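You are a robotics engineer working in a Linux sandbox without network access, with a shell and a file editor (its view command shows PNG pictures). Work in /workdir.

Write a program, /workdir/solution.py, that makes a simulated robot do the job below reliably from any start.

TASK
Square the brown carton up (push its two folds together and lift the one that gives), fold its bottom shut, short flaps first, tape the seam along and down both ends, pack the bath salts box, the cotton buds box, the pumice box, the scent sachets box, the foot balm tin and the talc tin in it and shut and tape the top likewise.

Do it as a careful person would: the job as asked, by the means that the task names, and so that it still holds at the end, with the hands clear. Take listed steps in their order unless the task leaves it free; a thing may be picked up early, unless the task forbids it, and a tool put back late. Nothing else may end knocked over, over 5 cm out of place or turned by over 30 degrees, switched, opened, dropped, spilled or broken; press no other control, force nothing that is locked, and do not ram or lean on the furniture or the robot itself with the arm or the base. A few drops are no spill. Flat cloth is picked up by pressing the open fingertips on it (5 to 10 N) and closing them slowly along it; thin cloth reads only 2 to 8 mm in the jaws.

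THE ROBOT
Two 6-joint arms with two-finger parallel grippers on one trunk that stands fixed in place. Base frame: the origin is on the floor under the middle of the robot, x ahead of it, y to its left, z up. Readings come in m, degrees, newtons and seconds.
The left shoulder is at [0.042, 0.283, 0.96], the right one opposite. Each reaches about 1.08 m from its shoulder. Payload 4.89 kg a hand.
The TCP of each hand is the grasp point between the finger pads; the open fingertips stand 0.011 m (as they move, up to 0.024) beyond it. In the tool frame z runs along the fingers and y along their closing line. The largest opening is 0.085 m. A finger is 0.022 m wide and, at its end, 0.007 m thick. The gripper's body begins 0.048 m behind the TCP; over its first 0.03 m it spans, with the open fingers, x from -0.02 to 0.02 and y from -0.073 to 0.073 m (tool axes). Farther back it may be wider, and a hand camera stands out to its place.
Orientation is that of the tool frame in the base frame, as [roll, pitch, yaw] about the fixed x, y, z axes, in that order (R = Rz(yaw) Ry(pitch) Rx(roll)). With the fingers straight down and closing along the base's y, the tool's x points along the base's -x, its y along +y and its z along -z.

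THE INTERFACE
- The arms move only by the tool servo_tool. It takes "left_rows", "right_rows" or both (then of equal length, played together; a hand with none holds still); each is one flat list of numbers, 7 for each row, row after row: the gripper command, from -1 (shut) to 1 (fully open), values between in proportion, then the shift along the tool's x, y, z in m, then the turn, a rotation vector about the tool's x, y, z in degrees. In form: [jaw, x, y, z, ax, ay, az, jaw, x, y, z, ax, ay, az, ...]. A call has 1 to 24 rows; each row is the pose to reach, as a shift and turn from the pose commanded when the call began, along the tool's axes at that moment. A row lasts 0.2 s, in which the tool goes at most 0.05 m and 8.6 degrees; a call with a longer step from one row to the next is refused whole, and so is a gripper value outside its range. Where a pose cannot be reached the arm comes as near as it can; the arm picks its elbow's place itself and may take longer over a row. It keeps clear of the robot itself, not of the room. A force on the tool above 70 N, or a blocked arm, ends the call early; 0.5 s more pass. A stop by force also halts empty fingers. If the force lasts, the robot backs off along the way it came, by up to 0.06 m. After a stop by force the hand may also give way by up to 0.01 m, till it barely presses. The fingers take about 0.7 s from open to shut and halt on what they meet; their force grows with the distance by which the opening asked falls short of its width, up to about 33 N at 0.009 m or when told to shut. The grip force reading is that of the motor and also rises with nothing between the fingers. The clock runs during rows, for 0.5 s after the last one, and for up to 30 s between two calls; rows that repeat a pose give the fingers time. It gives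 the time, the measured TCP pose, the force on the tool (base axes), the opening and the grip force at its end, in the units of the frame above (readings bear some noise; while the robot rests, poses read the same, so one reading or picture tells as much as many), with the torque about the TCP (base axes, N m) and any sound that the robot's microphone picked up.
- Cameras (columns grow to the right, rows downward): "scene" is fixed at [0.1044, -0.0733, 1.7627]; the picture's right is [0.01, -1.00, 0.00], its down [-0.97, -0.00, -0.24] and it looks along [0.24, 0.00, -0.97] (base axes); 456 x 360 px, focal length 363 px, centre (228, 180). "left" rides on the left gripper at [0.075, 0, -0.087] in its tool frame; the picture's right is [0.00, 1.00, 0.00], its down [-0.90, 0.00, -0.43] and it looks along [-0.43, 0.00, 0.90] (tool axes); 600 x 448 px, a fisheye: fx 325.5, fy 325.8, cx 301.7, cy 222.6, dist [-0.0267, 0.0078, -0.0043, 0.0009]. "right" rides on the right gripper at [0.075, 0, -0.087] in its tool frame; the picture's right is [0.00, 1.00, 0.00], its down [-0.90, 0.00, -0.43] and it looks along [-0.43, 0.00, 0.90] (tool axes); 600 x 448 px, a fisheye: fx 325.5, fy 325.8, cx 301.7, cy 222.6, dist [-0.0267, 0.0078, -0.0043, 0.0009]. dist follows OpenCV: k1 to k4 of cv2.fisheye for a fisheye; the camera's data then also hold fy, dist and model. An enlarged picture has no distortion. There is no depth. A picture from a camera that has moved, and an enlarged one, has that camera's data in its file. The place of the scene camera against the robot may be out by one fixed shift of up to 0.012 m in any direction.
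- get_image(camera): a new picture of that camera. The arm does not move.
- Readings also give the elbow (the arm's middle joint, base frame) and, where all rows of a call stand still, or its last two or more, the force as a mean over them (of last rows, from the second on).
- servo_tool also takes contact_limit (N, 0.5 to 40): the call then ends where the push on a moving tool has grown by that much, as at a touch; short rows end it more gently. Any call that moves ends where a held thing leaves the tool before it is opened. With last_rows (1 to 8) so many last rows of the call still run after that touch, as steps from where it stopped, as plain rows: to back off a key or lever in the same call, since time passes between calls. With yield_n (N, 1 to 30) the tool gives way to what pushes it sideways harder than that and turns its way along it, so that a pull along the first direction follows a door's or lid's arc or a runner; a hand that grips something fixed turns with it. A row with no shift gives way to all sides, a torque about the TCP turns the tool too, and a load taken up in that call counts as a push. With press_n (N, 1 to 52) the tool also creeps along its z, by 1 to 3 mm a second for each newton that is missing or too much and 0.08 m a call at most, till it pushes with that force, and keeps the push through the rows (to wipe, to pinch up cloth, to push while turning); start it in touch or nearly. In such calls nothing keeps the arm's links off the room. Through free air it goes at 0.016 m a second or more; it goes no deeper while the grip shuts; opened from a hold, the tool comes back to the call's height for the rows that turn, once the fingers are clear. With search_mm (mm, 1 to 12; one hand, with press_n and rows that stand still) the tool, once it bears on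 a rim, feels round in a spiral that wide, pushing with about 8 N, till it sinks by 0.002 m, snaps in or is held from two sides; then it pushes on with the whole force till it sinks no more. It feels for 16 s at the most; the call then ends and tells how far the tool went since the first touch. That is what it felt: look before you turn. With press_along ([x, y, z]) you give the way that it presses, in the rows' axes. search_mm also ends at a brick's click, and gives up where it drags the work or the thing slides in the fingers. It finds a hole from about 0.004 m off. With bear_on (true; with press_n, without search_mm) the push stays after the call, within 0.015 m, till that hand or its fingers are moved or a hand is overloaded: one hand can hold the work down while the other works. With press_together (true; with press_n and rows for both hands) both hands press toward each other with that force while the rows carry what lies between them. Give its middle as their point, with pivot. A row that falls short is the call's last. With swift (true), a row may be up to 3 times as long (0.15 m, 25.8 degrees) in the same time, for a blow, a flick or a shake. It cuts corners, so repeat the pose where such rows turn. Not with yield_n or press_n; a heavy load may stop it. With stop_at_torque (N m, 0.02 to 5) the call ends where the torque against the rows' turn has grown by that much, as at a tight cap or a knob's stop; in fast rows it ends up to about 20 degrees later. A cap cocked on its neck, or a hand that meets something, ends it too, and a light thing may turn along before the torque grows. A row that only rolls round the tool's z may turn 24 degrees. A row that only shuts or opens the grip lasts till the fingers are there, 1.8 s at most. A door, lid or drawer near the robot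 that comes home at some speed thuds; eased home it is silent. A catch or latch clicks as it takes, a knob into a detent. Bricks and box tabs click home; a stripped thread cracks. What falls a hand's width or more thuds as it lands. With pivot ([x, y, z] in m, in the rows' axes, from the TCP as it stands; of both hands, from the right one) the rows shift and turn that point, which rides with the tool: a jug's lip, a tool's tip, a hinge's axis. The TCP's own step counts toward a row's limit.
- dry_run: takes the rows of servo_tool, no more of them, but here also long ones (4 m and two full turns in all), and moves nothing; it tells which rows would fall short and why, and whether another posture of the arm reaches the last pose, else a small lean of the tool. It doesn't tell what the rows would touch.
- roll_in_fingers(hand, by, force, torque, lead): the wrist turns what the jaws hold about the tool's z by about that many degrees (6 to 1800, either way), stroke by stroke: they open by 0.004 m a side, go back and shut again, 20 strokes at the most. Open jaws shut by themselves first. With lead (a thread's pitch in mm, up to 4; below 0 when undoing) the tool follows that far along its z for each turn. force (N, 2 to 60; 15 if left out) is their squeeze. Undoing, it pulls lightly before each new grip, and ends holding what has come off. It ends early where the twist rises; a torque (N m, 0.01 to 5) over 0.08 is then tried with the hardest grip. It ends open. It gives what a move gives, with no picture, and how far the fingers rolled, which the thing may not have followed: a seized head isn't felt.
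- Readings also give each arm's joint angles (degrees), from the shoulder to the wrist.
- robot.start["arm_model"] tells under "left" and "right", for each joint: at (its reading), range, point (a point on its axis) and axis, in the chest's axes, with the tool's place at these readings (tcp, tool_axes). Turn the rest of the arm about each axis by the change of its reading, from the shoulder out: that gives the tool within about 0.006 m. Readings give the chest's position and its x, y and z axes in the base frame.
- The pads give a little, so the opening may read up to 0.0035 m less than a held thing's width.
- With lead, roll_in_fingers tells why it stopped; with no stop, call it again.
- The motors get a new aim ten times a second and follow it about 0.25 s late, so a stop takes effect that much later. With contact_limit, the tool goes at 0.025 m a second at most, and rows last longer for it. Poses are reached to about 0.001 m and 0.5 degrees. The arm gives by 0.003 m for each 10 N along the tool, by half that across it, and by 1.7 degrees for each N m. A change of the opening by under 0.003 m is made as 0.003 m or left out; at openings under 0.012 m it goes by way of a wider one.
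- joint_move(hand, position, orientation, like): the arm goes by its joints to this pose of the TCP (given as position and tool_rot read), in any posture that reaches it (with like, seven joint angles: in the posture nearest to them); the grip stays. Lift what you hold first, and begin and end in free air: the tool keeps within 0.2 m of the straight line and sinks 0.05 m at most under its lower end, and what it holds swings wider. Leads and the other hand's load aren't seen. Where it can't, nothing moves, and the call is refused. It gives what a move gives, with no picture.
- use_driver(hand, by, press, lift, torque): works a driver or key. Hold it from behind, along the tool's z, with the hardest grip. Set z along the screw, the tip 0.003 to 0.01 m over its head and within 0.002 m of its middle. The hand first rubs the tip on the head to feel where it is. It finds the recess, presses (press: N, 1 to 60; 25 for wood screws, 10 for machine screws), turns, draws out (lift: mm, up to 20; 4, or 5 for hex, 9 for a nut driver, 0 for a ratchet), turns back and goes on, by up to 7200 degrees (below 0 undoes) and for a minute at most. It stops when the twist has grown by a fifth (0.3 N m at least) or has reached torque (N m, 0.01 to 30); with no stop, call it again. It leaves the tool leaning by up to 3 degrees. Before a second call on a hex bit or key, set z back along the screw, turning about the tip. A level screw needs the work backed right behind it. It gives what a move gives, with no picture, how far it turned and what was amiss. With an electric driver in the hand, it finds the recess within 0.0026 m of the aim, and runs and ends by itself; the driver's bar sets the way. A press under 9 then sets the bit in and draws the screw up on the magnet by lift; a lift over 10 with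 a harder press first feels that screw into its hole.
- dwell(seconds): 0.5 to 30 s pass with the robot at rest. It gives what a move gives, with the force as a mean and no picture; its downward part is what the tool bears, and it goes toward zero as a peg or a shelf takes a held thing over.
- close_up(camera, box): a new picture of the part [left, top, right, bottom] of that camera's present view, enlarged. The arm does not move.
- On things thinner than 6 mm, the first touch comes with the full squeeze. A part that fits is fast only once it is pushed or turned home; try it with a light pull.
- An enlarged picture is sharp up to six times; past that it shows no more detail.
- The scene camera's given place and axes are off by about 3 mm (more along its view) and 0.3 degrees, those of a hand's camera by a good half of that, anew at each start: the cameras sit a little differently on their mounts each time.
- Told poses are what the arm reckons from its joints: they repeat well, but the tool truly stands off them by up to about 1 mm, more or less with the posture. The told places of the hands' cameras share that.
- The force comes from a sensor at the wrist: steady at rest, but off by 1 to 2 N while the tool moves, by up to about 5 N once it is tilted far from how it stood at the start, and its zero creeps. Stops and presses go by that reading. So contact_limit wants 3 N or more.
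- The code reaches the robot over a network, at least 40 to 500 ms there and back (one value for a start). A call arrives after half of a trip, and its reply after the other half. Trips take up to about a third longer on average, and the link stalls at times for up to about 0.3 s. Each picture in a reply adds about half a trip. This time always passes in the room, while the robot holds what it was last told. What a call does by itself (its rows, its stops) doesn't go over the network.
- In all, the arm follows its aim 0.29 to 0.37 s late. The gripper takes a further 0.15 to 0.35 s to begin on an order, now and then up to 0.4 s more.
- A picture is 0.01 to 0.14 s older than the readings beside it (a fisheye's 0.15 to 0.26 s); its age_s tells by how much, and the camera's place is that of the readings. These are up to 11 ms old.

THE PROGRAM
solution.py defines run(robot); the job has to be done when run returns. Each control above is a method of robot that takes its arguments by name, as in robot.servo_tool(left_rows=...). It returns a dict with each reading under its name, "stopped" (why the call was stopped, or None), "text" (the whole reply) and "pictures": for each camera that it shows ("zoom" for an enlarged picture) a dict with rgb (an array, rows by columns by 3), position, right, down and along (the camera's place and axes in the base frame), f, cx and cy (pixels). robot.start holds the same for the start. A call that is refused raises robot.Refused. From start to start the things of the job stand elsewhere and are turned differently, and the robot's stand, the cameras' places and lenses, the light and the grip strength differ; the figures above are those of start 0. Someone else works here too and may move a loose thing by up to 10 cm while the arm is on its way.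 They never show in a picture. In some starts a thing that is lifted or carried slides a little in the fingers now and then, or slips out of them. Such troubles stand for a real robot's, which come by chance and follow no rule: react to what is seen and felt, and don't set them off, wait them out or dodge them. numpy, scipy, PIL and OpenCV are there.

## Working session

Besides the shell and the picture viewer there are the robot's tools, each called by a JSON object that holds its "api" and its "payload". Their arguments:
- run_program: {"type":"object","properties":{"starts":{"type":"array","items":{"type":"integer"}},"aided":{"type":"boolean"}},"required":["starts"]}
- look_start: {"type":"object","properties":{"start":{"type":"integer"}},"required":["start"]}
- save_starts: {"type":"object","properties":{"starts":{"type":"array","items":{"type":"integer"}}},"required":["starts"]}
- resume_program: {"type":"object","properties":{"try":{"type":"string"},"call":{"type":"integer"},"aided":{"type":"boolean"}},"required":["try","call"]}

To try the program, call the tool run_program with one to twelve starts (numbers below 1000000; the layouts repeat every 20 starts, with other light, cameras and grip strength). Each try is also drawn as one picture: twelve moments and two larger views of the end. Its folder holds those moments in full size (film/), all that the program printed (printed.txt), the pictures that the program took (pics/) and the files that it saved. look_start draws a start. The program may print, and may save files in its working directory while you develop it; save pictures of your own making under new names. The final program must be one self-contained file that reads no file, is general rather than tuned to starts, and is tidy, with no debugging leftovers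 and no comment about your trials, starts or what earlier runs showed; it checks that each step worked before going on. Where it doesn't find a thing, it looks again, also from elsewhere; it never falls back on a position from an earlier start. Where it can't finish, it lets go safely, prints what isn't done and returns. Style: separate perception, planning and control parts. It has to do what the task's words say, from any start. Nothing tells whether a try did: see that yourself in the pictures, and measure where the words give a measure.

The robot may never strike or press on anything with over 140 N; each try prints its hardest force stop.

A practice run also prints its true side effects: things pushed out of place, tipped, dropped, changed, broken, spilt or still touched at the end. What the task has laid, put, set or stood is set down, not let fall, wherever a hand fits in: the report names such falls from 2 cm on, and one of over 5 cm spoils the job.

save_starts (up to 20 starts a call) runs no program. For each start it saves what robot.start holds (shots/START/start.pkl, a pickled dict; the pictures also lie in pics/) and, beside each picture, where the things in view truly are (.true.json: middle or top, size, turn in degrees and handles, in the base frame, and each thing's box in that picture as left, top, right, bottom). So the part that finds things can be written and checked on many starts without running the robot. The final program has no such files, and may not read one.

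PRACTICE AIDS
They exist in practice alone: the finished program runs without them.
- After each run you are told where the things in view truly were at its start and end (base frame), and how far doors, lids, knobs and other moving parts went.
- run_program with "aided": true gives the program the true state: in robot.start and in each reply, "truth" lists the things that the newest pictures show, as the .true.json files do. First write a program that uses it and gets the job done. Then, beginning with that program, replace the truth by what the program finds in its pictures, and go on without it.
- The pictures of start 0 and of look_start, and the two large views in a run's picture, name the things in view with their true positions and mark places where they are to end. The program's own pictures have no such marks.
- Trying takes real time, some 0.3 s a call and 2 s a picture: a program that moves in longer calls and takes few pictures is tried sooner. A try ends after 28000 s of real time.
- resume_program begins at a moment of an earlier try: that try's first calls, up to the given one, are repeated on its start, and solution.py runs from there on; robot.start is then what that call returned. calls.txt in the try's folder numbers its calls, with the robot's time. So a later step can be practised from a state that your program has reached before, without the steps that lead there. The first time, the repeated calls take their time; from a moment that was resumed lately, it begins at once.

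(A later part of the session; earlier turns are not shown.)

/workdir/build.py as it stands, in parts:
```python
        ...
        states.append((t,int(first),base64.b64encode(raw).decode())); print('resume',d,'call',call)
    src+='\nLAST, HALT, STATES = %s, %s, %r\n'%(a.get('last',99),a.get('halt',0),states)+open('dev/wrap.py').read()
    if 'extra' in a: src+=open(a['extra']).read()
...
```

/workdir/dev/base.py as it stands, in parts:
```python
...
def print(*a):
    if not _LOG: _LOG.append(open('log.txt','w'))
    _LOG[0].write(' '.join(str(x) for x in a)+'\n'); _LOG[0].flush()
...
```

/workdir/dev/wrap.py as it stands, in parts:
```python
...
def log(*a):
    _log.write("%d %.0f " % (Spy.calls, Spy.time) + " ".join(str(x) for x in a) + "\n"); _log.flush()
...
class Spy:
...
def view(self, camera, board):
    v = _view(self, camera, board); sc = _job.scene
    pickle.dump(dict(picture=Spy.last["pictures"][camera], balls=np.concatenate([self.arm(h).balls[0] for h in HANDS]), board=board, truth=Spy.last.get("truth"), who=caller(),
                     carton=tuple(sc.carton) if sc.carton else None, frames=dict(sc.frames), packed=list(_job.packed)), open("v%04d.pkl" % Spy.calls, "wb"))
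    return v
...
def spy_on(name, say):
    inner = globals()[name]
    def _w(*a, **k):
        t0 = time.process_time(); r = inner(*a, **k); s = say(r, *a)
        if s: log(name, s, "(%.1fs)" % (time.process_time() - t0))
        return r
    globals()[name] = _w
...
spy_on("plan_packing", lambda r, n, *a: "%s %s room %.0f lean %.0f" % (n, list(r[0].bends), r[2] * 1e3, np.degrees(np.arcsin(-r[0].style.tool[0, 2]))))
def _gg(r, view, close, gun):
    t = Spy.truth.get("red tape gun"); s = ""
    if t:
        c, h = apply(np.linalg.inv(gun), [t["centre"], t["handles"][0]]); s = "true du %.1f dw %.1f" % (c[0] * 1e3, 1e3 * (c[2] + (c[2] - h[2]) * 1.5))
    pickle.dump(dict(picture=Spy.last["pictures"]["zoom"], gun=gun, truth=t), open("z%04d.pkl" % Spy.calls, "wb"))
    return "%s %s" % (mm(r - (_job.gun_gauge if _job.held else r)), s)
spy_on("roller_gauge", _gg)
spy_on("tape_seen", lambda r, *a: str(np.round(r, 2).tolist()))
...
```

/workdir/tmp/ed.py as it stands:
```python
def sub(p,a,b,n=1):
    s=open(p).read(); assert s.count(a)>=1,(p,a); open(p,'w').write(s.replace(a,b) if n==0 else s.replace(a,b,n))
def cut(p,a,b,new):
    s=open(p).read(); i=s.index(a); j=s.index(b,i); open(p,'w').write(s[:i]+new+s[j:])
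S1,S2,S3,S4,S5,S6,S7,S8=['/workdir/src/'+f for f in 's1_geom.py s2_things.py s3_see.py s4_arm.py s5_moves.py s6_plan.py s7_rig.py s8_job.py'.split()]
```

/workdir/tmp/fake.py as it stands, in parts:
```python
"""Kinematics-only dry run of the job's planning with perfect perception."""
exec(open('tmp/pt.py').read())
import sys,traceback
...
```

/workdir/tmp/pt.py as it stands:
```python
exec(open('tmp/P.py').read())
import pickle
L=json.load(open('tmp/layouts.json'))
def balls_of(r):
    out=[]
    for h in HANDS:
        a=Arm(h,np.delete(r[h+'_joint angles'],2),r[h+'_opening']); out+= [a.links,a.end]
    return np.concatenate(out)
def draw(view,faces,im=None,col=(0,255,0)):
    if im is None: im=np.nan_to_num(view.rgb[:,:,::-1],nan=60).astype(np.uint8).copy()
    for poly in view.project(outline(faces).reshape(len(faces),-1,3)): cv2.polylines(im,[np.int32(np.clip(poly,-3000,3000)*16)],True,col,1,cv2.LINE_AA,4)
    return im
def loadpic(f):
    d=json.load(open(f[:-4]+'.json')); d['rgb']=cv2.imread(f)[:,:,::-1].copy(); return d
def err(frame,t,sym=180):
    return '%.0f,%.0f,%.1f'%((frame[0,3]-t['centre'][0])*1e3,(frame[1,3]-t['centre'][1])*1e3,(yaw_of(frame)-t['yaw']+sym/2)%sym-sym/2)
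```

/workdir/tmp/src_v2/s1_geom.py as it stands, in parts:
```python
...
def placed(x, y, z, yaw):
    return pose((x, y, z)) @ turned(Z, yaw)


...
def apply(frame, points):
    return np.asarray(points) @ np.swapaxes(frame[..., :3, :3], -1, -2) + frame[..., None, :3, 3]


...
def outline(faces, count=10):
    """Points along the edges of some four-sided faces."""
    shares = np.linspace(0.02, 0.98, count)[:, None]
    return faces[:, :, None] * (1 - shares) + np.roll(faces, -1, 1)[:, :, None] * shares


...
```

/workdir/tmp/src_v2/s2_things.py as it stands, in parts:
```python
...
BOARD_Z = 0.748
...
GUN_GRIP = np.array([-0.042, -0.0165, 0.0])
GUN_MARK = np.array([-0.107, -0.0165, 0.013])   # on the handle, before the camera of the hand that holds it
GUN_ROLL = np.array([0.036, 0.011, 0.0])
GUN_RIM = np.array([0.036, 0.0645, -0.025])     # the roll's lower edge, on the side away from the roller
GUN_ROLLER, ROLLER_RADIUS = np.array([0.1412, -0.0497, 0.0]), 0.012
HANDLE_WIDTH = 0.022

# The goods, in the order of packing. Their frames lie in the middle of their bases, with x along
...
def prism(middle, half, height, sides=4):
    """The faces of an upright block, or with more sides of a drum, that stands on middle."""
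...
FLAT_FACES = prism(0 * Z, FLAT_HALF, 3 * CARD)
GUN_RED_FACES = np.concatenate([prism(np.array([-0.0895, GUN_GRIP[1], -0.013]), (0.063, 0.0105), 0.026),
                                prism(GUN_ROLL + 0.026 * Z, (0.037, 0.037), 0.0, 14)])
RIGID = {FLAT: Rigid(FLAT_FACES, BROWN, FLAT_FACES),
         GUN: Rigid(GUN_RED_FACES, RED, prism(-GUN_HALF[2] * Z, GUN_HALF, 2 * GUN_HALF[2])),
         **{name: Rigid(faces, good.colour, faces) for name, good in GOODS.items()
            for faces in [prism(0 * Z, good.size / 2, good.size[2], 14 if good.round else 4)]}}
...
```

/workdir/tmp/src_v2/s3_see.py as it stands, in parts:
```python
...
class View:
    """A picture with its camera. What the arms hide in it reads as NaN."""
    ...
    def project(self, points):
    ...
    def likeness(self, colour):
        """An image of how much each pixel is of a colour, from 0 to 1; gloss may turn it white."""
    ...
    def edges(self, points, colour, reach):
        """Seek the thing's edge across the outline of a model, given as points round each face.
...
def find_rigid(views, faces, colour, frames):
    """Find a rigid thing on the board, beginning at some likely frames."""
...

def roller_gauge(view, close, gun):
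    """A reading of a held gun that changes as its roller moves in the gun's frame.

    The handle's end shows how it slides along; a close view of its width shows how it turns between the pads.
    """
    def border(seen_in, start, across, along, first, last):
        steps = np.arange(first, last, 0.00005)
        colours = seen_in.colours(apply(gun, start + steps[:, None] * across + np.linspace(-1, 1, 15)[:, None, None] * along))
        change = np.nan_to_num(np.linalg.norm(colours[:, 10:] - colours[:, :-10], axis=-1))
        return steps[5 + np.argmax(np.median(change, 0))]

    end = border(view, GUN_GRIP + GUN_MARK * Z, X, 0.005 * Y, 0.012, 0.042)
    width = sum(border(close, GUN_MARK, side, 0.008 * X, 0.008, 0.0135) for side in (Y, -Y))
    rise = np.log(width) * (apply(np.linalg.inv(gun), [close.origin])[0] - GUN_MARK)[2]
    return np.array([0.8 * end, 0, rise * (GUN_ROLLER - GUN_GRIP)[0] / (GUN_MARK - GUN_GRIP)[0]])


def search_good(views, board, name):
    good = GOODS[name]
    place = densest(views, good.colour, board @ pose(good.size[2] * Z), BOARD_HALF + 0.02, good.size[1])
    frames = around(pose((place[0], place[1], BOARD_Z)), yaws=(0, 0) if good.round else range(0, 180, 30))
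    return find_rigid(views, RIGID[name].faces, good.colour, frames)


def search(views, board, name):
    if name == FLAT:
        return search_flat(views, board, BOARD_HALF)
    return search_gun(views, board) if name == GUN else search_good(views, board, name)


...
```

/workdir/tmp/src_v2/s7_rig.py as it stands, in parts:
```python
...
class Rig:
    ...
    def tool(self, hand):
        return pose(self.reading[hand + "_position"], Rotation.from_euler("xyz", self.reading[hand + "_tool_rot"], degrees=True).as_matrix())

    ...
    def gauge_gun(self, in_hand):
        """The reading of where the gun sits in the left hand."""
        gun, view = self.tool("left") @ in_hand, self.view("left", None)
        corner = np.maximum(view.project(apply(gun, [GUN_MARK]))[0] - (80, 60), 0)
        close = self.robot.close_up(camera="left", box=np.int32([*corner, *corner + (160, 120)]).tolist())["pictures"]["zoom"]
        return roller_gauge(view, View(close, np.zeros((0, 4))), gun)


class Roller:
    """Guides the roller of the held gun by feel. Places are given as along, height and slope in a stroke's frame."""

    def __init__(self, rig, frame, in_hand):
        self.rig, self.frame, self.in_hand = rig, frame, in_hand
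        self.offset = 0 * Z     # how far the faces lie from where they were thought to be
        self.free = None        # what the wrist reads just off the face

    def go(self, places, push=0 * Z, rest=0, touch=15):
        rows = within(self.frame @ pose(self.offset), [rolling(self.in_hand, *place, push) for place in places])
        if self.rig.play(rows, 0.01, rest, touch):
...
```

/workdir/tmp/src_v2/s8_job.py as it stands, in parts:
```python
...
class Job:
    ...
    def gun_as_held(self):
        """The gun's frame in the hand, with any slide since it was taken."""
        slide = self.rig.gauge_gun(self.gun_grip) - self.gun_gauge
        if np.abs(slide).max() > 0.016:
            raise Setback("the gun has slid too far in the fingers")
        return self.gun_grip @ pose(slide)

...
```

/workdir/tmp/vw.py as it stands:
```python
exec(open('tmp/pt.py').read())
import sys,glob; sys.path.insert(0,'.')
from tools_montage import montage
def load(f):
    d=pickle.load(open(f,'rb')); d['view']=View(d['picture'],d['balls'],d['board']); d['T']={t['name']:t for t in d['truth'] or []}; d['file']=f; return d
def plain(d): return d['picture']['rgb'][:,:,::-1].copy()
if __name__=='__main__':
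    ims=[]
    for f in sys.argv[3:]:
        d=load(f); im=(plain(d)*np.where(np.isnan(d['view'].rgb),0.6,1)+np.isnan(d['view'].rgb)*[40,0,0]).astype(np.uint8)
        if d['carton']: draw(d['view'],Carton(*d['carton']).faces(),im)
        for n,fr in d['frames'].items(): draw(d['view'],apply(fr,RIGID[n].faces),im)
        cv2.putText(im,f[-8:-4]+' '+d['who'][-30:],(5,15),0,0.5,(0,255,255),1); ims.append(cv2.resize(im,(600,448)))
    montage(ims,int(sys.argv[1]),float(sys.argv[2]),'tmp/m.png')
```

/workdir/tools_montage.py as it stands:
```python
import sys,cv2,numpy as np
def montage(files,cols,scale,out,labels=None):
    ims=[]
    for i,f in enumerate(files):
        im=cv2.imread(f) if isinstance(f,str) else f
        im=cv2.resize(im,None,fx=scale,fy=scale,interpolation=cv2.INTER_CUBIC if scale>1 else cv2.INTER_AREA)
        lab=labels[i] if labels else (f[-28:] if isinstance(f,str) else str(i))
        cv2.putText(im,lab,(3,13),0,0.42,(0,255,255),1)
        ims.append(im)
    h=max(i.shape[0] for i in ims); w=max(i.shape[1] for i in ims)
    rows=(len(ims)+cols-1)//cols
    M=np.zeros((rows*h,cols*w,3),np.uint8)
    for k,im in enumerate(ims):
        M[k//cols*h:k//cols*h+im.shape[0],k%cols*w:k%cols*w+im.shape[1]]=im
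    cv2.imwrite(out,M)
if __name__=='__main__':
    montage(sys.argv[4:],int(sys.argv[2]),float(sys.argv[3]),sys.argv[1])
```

View /workdir/tmp/m.png

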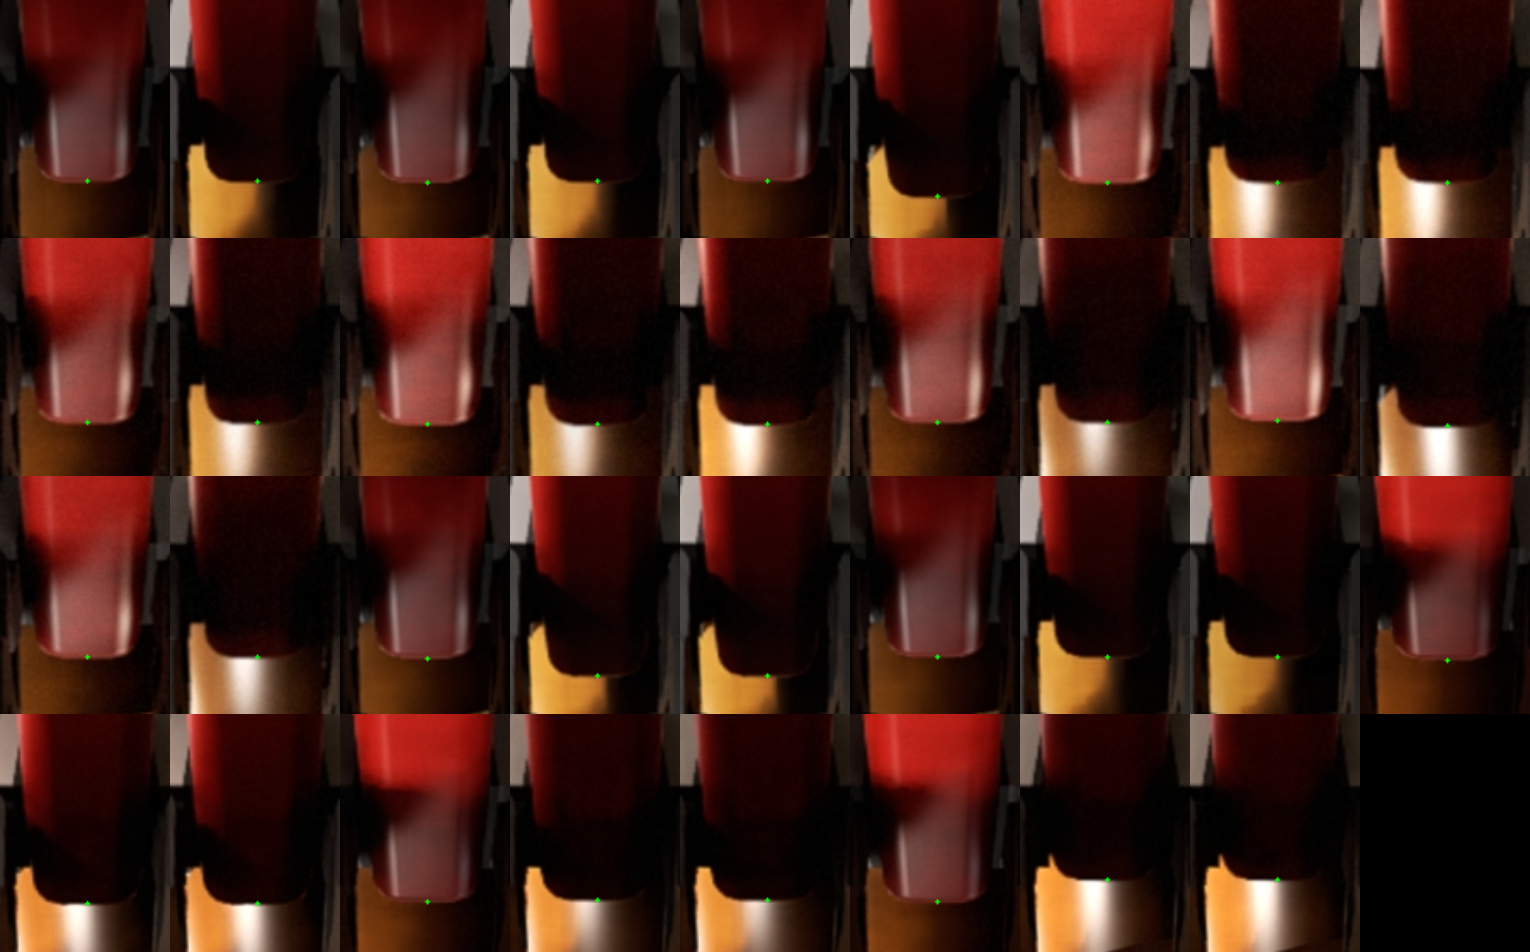

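```bash
cd /workdir && cat > tmp/e.py <<'E'
exec(open('tmp/ed.py').read())
cut(S3,'def roller_gauge','def search_good','''def handle_gauge(view, gun):
    """A reading of a held gun that changes as it slides between the pads, from its handle's end and width."""
    def contrast(start, across, along, first, last, mixture):
        steps = np.arange(first, last, 0.00005)
        lines = start + steps[:, None] * across + np.linspace(-1, 1, 15)[:, None, None] * along
        colours = view.colours(apply(gun, lines)) @ mixture
        return steps[8:-8], np.median(np.nan_to_num(np.linalg.norm(colours[:, 16:] - colours[:, :-16], axis=-1)), 0)

    top, width = GUN_GRIP + HANDLE_HALF[2] * Z, 0.0
    for side in (Y, -Y):
        steps, change = contrast(top - 0.03 * X, side, 0.008 * X, 0.006, 0.016, (X - Y)[:, None])
        width += np.average(steps, weights=change ** 4 + 1e-9)
    rise = np.log(width) * (apply(np.linalg.inv(gun), [view.origin])[0] - top)[2]
    steps, change = contrast(top, X, 0.005 * Y, 0.004, 0.042, np.eye(3))
    return np.array([0.8 * (steps[np.argmax(change)] - rise), 0, rise])


''')
sub(S2,'GUN_MARK = np.array([-0.107, -0.0165, 0.013])   # on the handle, before the camera of the hand that holds it\n','')
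sub(S2,'HANDLE_WIDTH = 0.022\n','HANDLE_HALF, HANDLE_WIDTH = np.array([0.063, 0.0105, 0.013]), 0.022     # the width as the jaws read it\n')
sub(S2,'prism(np.array([-0.0895, GUN_GRIP[1], -0.013]), (0.063, 0.0105), 0.026)','prism(np.array([-0.0895, GUN_GRIP[1], -HANDLE_HALF[2]]), HANDLE_HALF, 2 * HANDLE_HALF[2])')
cut(S7,'        gun, view = self.tool("left") @ in_hand','\n\nclass Roller','        return handle_gauge(self.view("left", None), self.tool("left") @ in_hand)\n')
sub(S8,'np.abs(slide).max() > 0.016','np.abs(slide).max() > 0.012')
s=open('dev/wrap.py').read()
s=s.replace('def _gg(r, view, close, gun)','def _gg(r, view, gun)').replace('spy_on("roller_gauge"','spy_on("handle_gauge"').replace('''    pickle.dump(dict(picture=Spy.last["pictures"]["zoom"], gun=gun, truth=t), open("z%04d.pkl" % Spy.calls, "wb"))\n''','')
open('dev/wrap.py','w').write(s)
E
python3 tmp/e.py; grep -n "find_carton\|SETBACK\|STEP" runs/042_start5/log.txt | cut -c1-260; cat tmp/P.py | head -5
```

```text
1:0 0 === STEP 0
15:18 34 === STEP 1
31:43 95 find_carton sup 0.82 merit 2.50 [434.7 247.3] yaw 268.7 skew 21.4 roll -90 [0 0] [0 0] moved [-1.5  1.1] |  c[437.  245.5 821.5] dir 89.0 kBf=0 ktf=0 kw=111 lBf=0 ltf=0 lw=69 rBf=-0 rtf=-0 rw=69 (0.1s)
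32:43 95 === STEP 2
34:48 117 find_carton sup 0.84 merit 3.10 [437.3 246.2] yaw 269.1 skew 20.9 roll -90 [0 0] [0 0] moved [ 2.6 -1.1] |  c[437.  245.5 821.5] dir 89.0 c[437.5 245.5 821.5] dir 89.0 kBf=0 kw=111 lBf=0 ltf=0 lw=69 rBf=-0 rtf=-0 rw=69 (0.1s)
42:59 141 find_carton sup 0.88 merit 3.41 [427.1 235.9] yaw -90.8 skew 0.5 roll -180 [0 0] [0 0] moved [3.8 3.6] |  c[425.  232.5 874. ] dir 89.5 c[425.  232.5 874. ] dir 178.1 kBf=0 kw=91 fBf=0 lBf=0 lw=89 rBf=-0 rtf=-0 rw=89 (0.1s)
43:59 141 find_carton sup 0.09 merit -1.24 [410.9 212.7] yaw 269.9 skew 16.3 roll -90 [0 0] [0 0] moved [-23.8 -34.6] |  c[425.  232.5 874. ] dir 89.5 c[425.  232.5 874. ] dir 178.1 kBf=0 kw=91 fBf=0 lBf=0 lw=89 rBf=-0 rtf=-0 rw=89 (0.0s)
44:59 141 === STEP 3
45:64 152 find_carton sup 0.75 merit 4.04 [424.5 232.8] yaw -91.5 skew 2.3 roll -180 [0 0] [0 0] moved [-2.6 -3. ] |  c[425.  232.5 874. ] dir 89.5 c[425.  232.5 874. ] dir 178.1 kBf=0 kw=91 fBf=0 lBf=0 ltf=0 lw=89 rBf=-0 rtf=-0 rw=89 (0.1s)
49:71 169 find_carton sup 0.74 merit 2.59 [424.2 237. ] yaw -89.3 skew 0.0 roll -180 [0 0] [80  0] moved [-2.9  1.2] |  c[425. 234. 874.] dir 90.5 c[425.  234.5 874. ] dir 178.9 kBf=0 kw=92 fBf=0 lBf=74 ltf=0 lw=88 rBf=73 rw=88 (0.1s)
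50:71 169 find_carton sup 0.66 merit 1.99 [424.3 237. ] yaw -89.3 skew 1.2 roll -180 [0 0] [0 0] moved [-2.8  1.1] |  c[425. 234. 874.] dir 90.5 c[425.  234.5 874. ] dir 178.9 kBf=0 kw=92 fBf=0 lBf=74 ltf=0 lw=88 rBf=73 rw=88 (0.1s)
51:71 169 === STEP 4
52:75 174 find_carton sup 0.83 merit 4.54 [424.2 234.4] yaw -89.5 skew 0.0 roll -180 [0 0] [80  0] moved [-0.  -2.7] |  c[425. 234. 874.] dir 90.5 c[425.  234.5 874. ] dir 178.9 kBf=0 kw=92 fBf=0 lBf=74 ltf=0 lw=88 rBf=73 rw=88 (0.1s)
61:86 205 find_carton sup 0.89 merit 3.86 [416.4 233.1] yaw -89.7 skew 0.0 roll -180 [0 0] [85 44] moved [-7.9 -4. ] |  c[418.5 232.5 874. ] dir 90.3 c[418.  232.5 874. ] dir 178.1 kBf=41 kw=92 fBf=43 lBf=88 lw=88 rBf=88 rw=88 (0.1s)
62:86 205 find_carton sup 0.40 merit 0.40 [416.8 232.8] yaw -89.2 skew 0.0 roll -180 [0 0] [80  0] moved [-7.4 -4.2] |  c[418.5 232.5 874. ] dir 90.3 c[418.  232.5 874. ] dir 178.1 kBf=41 kw=92 fBf=43 lBf=88 lw=88 rBf=88 rw=88 (0.1s)
63:86 205 === STEP 5
67:94 224 find_carton sup 0.71 merit 3.51 [417.5 230.4] yaw -90.0 skew 0.0 roll -180 [0 0] [85 44] moved [ 1.1 -2.7] |  c[418.5 232.5 874. ] dir 90.3 c[418.  232.5 874. ] dir 178.1 kBf=41 kw=92 fBf=43 lBf=88 ltf=0 lw=88 rBf=88 rtf=-0 rw=88 (0.1s)
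75:104 240 find_carton sup 0.78 merit 3.46 [455.2 154.5] yaw -121.1 skew 0.0 roll -180 [0 0] [85 44] moved [2.4 2.4] |  c[455.  151.5 874. ] dir 59.4 c[455. 151. 874.] dir 149.4 kBf=40 kw=90 fBf=41 lBf=86 lw=90 rBf=86 rtf=-0 rw=90 (0.1s)
76:104 240 find_carton sup 0.13 merit -1.18 [430.8 186.6] yaw -81.7 skew 0.0 roll -180 [0 0] [85 44] moved [ 14.5 -46.4] |  c[455.  151.5 874. ] dir 59.4 c[455. 151. 874.] dir 149.4 kBf=40 kw=90 fBf=41 lBf=86 lw=90 rBf=86 rtf=-0 rw=90 (0.1s)
86:120 274 find_carton sup 0.79 merit 2.47 [452.  149.7] yaw -120.6 skew 0.0 roll -180 [0 0] [85 44] moved [-3.3 -4.8] |  c[455.  151.5 874. ] dir 59.4 c[455. 151. 874.] dir 149.4 kBf=40 ktf=0 kw=90 fBf=41 lBf=86 lw=90 rBf=86 rw=90 (0.1s)
90:124 282 SETBACK <run_path>.Setback: the gun has slid too far in the fingers ['tape', 'lay_strip', 'gun_as_held']
100:137 316 find_carton sup 0.73 merit 2.99 [454.1 151.2] yaw -120.4 skew 0.0 roll -180 [0 0] [85 44] moved [-1.2 -3.3] |  c[455.  150.5 874. ] dir 59.4 c[455. 150. 874.] dir 149.4 kBf=52 ktf=0 kw=90 fBf=52 lBf=87 lw=90 rBf=87 rtf=-0 rw=90 (0.0s)
114:160 366 find_carton sup 0.74 merit 2.64 [455. 149.] yaw -120.3 skew 0.0 roll -180 [0 0] [85 44] moved [ 1.  -2.2] |  c[455.  150.5 874. ] dir 59.4 c[455. 150. 874.] dir 149.4 kBf=52 ktf=0 kw=90 fBf=52 lBf=87 ltf=0 lw=90 rBf=87 rw=90 (0.1s)
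138:185 420 SETBACK <run_path>.Setback: the roller catches ['tape', 'lay_strip', 'press', 'go']
149:197 450 find_carton sup 0.71 merit 2.57 [457.2 154.3] yaw -120.3 skew 0.0 roll -180 [0 0] [90 90] moved [3.1 3.1] |  c[458.5 153.5 874. ] dir 59.7 c[458. 154. 874.] dir 149.4 kBf=53 kw=90 fBf=53 lBf=87 lw=90 rBf=87 rtf=-0 rw=90 (0.1s)
150:197 450 find_carton sup 0.68 merit 2.56 [457.1 154.4] yaw -120.3 skew 0.0 roll -180 [0 0] [85 44] moved [3.1 3.2] |  c[458.5 153.5 874. ] dir 59.7 c[458. 154. 874.] dir 149.4 kBf=53 kw=90 fBf=53 lBf=87 lw=90 rBf=87 rtf=-0 rw=90 (0.0s)
164:221 496 find_carton sup 0.75 merit 2.55 [463.9 144.9] yaw -122.5 skew 0.0 roll -180 [0 0] [90 90] moved [ 6.8 -9.4] |  c[464. 146. 874.] dir 57.0 c[464.  145.5 874. ] dir 147.4 kBf=53 kw=90 fBf=53 lBf=87 ltf=0 lw=90 rBf=87 rw=90 (0.1s)
168:225 503 SETBACK <run_path>.Setback: the gun has slid too far in the fingers ['tape', 'lay_strip', 'gun_as_held']
173:227 508 === STEP 6
import glob
for f in sorted(glob.glob("/workdir/src/s[1-8]_*.py")): exec(compile(open(f).read(),f,"exec"))
import json,time
np.set_printoptions(precision=3,suppress=True,linewidth=170)
```

```bash
cd /workdir && sed -n '/^16[5-9] /,/^20[0-9] /p' runs/042_start5/log.txt | cut -c1-200
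```

```text
165 376 tape/lay_strip/land/go l z984 e1.2 F[-4.4 -2.  -6.7] T[-3.3 -4.3  4.5] o22.1 g38
166 378 tape/lay_strip/press/go l z987 e1.5 F[-3.9 -2.5 -6.9] T[-3.8 -4.3  4.3] o22.1 g38
167 380 tape/lay_strip/press/go l z988 e2.2 F[-6.6 -6.4 -6.6] T[-7.9 -2.3  4.7] o22.1 g38
168 382 tape/lay_strip/press/go l z1013 e1.7 F[-5.9 -5.3 -7.2] T[-7.7 -2.1  4.2] o22.1 g38
169 384 tape/lay_strip/press/go l z1013 e2.1 F[-6.7 -6.9 -6.4] T[-8.7 -2.1  4.1] o22.1 g38
170 386 tape/lay_strip/press/go l z1038 e2.3 F[-5.7 -5.4 -7.4] T[-8.  -1.7  3.8] o22.1 g38
171 388 tape/lay_strip/press/go l z1038 e2.5 F[-7.  -6.7 -7. ] T[-9.1 -1.5  3.9] o22.1 g38
172 393 tape/lay_strip/go l z1096 e1.3 F[-4.  -1.9 -6.7] T[-2.8 -4.4  4.1] o22.1 g38
173 394 tape/lay_strip/land/go l z1094 e0.7 F[-3.9 -2.1 -6.6] T[-2.7 -4.2  4.4] o22.1 g38
174 396 tape/lay_strip/press/go l z1087 e1.4 F[-4.3 -2.7  0.3] T[ 3.  -7.   4.2] o22.1 g38
175 398 tape/lay_strip/press/go l z1086 e1.5 F[-4.4 -2.7  0.2] T[ 3.4 -6.9  4.3] o22.1 g38
176 401 tape/lay_strip/press/go l z1086 e1.6 F[-4.1 -2.8 -1.1] T[ 2.  -7.2  4.2] o22.1 g38
177 403 tape/lay_strip/back_off r z989 e10.7 F[-0.1  0.4  0.2] T[-0.7  0.   0. ] o85.0 g0
179 408 tape/lay_strip/hold_down r z953 e0.6 F[0.5 0.6 1.3] T[-0.8  0.   0.1] o21.2 g0
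181 413 tape/lay_strip/press/go l z1086 e1.5 F[-3.3 -1.6 -2. ] T[ 2.2 -7.5  3.3] o22.1 g38
182 414 tape/lay_strip/press/go l z1086 e1.8 F[-4.6 -2.5  1.3] T[ 4.5 -6.9  4.4] o22.1 g38
183 417 tape/lay_strip/press/go l z1092 e5.8 F[-10.2 -10.3   5.9] T[-3.2 -3.9  3. ] o22.1 g38
184 419 tape/lay_strip/press/go l z1093 e3.4 F[-9.2 -8.1  1. ] T[-5.7 -3.2  3.2] o22.1 g38
185 420   MSG stopped in row 3 (left hand): the force on the tool changed by as much as was asked; the commanded pose now lies on the row's line, as far along as the tool got
185 420 tape/lay_strip/press/go l z1098 e0.0 F[-5.5 -3.4 -3.2] T[-2.9 -3.7  3.2] o22.3 g38
185 420 SETBACK <run_path>.Setback: the roller catches ['tape', 'lay_strip', 'press', 'go']
186 423   MSG heard: snap
186 423 get_clear/get_clear/back_off l z1199 e0.7 F[-3.9 -1.9 -6.8] T[-2.6 -4.4  4. ] o22.1 g38
187 426 get_clear/get_clear/back_off r z1033 e10.2 F[-0.2 -0.3  0.2] T[ 0.2  0.1 -0.7] o26.0 g0
189 435   route ok crossing ['left'] [-0.  -0.  -0.  -0.2  0.2  0.2  0.2  0.1 -0.3 -0.3  0.3  0.5]
190 437 empty_hands/put_gun_back l z833 e0.8 F[-1.2  1.6 -4.2] T[-0.5  1.5  1.1] o22.1 g38
191 441 empty_hands/put_gun_back l z780 e0.5 F[-1.   0.3 -3.7] T[-1.1  1.6  0.2] o22.1 g38
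192 442   MSG stopped in row 5 (left hand): the force on the tool changed by as much as was asked; the commanded pose now lies on the row's line, as far along as the tool got
192 442 empty_hands/put_gun_back/put_down l z776 e0.0 F[-0.5 -0.3 -1.9] T[-0.2 -0.1 -0.3] o22.1 g38
193 445 empty_hands/put_gun_back/put_down/let_go/grip l z776 e0.0 F[-0.3  0.   0.7] T[ 0.1 -0.5  0.1] o55.7 g0
194 446 empty_hands/put_gun_back/put_down l z847 e1.1 F[-1.1  0.2  0. ] T[-0.2 -1.5 -0.2] o55.7 g0
197 450 find_carton sup 0.71 merit 2.57 [457.2 154.3] yaw -120.3 skew 0.0 roll -180 [0 0] [90 90] moved [3.1 3.1] |  c[458.5 153.5 874. ] dir 59.7 c[458. 154. 874.] dir 149.4 kBf=53 kw=90 fBf=53 lBf=8
197 450 find_carton sup 0.68 merit 2.56 [457.1 154.4] yaw -120.3 skew 0.0 roll -180 [0 0] [85 44] moved [3.1 3.2] |  c[458.5 153.5 874. ] dir 59.7 c[458. 154. 874.] dir 149.4 kBf=53 kw=90 fBf=53 lBf=8
200 454 tape_seen [0.18, 1.0, 0.0] (0.0s)
```

```bash
cd /workdir && head -30 runs/042_start3/log.txt | cut -c1-200; ls runs/042_start3/v*.pkl | head -12; python3 tmp/vw.py 3 0.85 $(ls runs/042_start3/v*.pkl | sed -n 2,7p)
```

```text
0 0 === STEP 0
1 1 survey/survey l z1120 e0.9 F[ 0.3  0.5 -0.3] T[-0.8  0.4  0.2] o85.0 g0 r z1120 e0.3 F[-0.4 -0.2 -0.4] T[ 0.4 -0.5  0. ] o85.0 g0
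10 15 search sup 0.74 flat carton [450.1 250.6] 77.8 (0.3s)
10 15 search sup 0.50 tape gun [458.  520.6] -1.5 err [ 1.  -1.4] 0.5 (0.7s)
14 25 near sup 0.73 tape gun [456.9 518.9] -1.8 err [-0.1 -3.1] 0.2
14 25 search sup 0.74 tape gun [456.9 518.9] -1.8 err [-0.1 -3.1] 0.2 (0.5s)
14 25 search sup 0.95 bath salts box [ 450.7 -197.1] 78.6 err [ 1.7 -0.1] 0.6 (0.3s)
14 25 search sup 0.92 cotton buds box [560.1 -62.2] 87.6 err [0.1 0.8] -2.4 (0.3s)
14 25 search sup 0.77 pumice box [ 364.6 -116.7] 129.6 err [ 0.6 -1.7] -1.4 (0.3s)
14 25 search sup 0.45 scent sachets box [451.2   6.1] 132.5 err [ 4.2 10.1] -88.5 (0.3s)
18 34 near sup 0.37 scent sachets box [447.1  -3.7] 109.8 err [0.1 0.3] 68.8
18 34 search sup 0.65 scent sachets box [331.1 547.8] 164.0 err [-115.9  551.8] -57.0 (0.1s)
18 34 search sup 0.61 foot balm tin [ 356.8 -213. ] 4.4 err [ 0.8 -0. ] 19.4 (0.3s)
18 34 search sup 0.55 talc tin [341.5 -31.7] -1.0 err [ 1.5 -0.7] 24.0 (0.2s)
22 40 near sup 0.71 talc tin [339.9 -30.8] 4.3 err [-0.1  0.2] 29.3
22 40 search sup 0.73 talc tin [340.  -30.8] 6.9 err [-0.   0.2] 31.9 (0.1s)
22 40 === STEP 1
25 43 near sup 0.72 flat carton [449.3 251.4] 78.1
25 43 search sup 0.79 flat carton [449.3 251.4] 78.1 (0.2s)
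27 50 square/drag l z786 e0.3 F[-0.5  0.1  0.7] T[-0.2 -0.7  0.3] o51.2 g0
28 51   MSG stopped in row 5 (left hand): the force on the tool changed by as much as was asked; the commanded pose now lies on the row's line, as far along as the tool got
28 51 square/drag l z781 e0.0 F[0.7 0.2 1.3] T[-0.5  0.8  0.2] o51.2 g1
30 57 square/drag l z781 e1.0 F[0.4 3.9 7.8] T[-0.5  1.3 -0.1] o51.6 g1
31 59 square/drag/back_off l z819 e2.9 F[-0.1  0.6 -0.6] T[-0.7 -0.1  0. ] o56.4 g0
35 66 near sup 0.74 flat carton [448.6 211.7] -101.4
35 66 search sup 0.75 flat carton [448.5 211.7] 78.7 (0.1s)
39 78 near sup 0.91 flat carton [451.6 213.6] -102.1
40 79 square l z785 e0.6 F[-0.3  0.2  0.1] T[-0.4 -0.4  0.2] o51.2 g0 r z795 e10.3 F[ 5.5 -4.  22.2] T[-3.1 -7.8  0.4] o53.6 g8
41 80   MSG stopped in row 3 (right hand): the force on the tool changed by as much as was asked; the commanded pose now lies on the row's line, as far along as the tool got
41 80 square l z782 e0.0 F[ 0.9  0.5 -0.6] T[-0.6  1.2  0.2] o51.2 g0 r z793 e0.0 F[-0.9  0.4  1.3] T[-0.1 -0.7  0. ] o52.8 g0
runs/042_start3/v0003.pkl
runs/042_start3/v0005.pkl
runs/042_start3/v0006.pkl
runs/042_start3/v0009.pkl
runs/042_start3/v0010.pkl
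runs/042_start3/v0012.pkl
runs/042_start3/v0014.pkl
runs/042_start3/v0016.pkl
runs/042_start3/v0018.pkl
runs/042_start3/v0020.pkl
runs/042_start3/v0022.pkl
runs/042_start3/v0024.pkl
```

View /workdir/tmp/m.png

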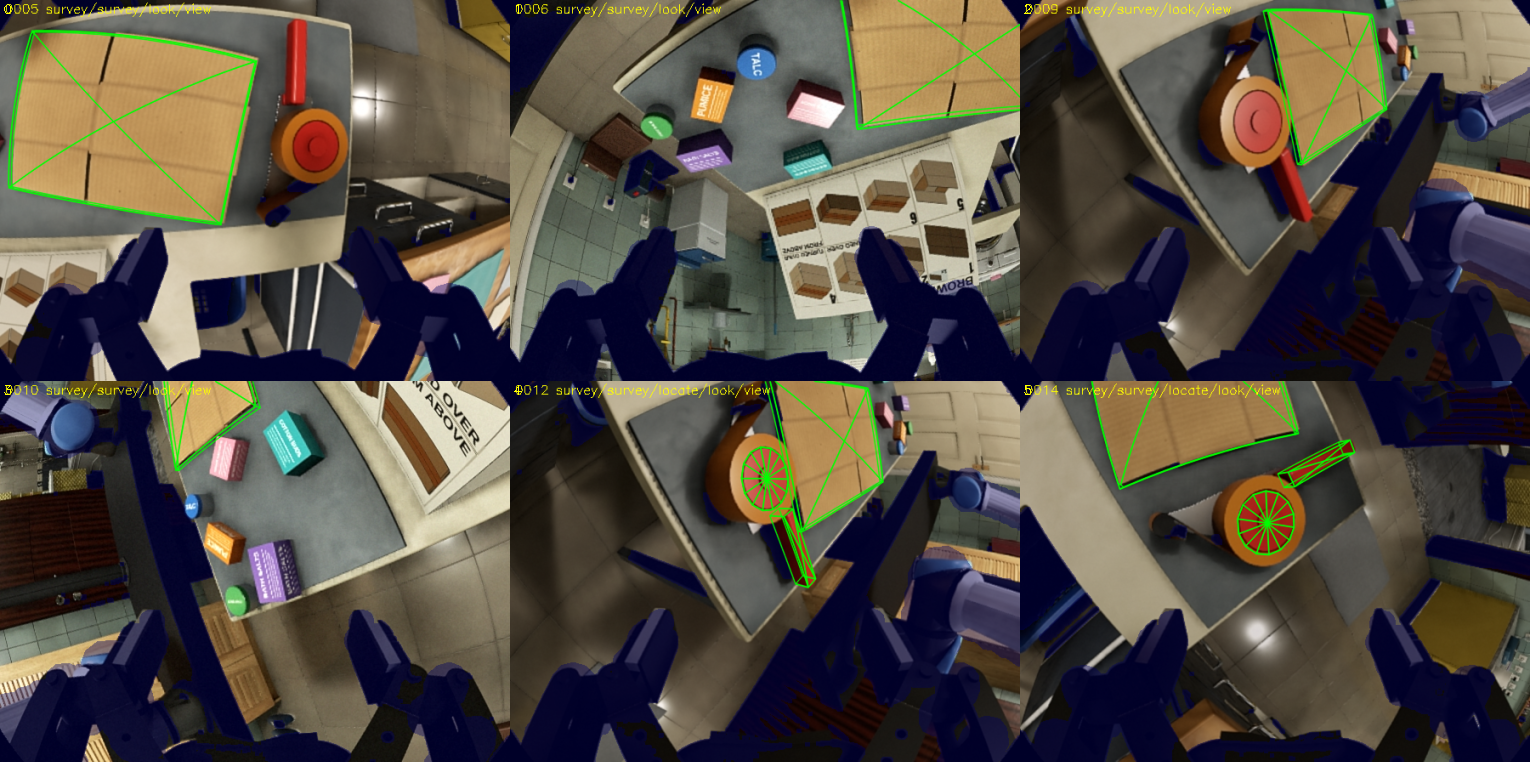

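```bash
cd /workdir && cat > tmp/sa.py <<'E'
exec(open('tmp/pt.py').read())
import sys
def load(f):
    d=pickle.load(open(f,'rb')); return View(d['picture'],d['balls'],d['board']),d
name=sys.argv[1]; V=[load(f) for f in sys.argv[2:]]
t=[x for v,d in V for x in d['truth'] if x['name']==name][0]; fr=placed(*t['centre'][:2],BOARD_Z,t['yaw']); print(t)
views=[v for v,d in V]
f=find_rigid(views,RIGID[name].faces,RIGID[name].colour,[fr]*2); print(f.support,f.merit,err(f.thing,t))
f2=search(views,V[0][1]['board'],name); print(f2.support,f2.merit,err(f2.thing,t))
ims=[];ims2=[]
for v in views:
    c=np.int32(v.project(fr[None,:3,3])[0]); 
    if not (0<c[0]<600 and 0<c[1]<448): continue
    im=np.nan_to_num(v.rgb[:,:,::-1],nan=60).astype(np.uint8).copy(); lk=np.repeat(np.uint8(np.nan_to_num(v.likeness(RIGID[name].colour),nan=0.3)*255)[...,None],3,-1)
    P=outline(apply(f.thing,RIGID[name].faces)); used,n,g=v.edges(P,RIGID[name].colour,0.004); px=v.project(P.reshape(-1,3)[used])
    for img,L_ in ((im,ims),(lk,ims2)):
        img=cv2.copyMakeBorder(img,50,50,50,50,cv2.BORDER_CONSTANT)[c[1]:c[1]+100,c[0]:c[0]+100]; img=cv2.resize(img,None,fx=4,fy=4,interpolation=cv2.INTER_CUBIC)
        for p,gg in zip(px,g): cv2.circle(img,tuple(np.int32((p-c+50.5)*4)),2,(0,255,0) if abs(gg)<0.0022 else (0,0,255) if np.isnan(gg) else (255,255,0),-1)
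        L_.append(img)
cv2.imwrite('tmp/m.png',np.vstack([np.hstack(ims),np.hstack(ims2)]))
E
python3 tmp/sa.py "scent sachets box" runs/042_start3/v00{06,10,16,18}.pkl
```

```text
{'name': 'scent sachets box', 'centre': [0.447, -0.004, 0.763], 'size': [0.064, 0.048, 0.03], 'yaw': 41.0, 'tilt': 0, 'foot_top_z': [0.748, 0.778]}
0.8757661934489752 1.930026666666665 1,0,-0.1
0.6109671462186878 0.3878400000000003 -121,549,-32.0
```

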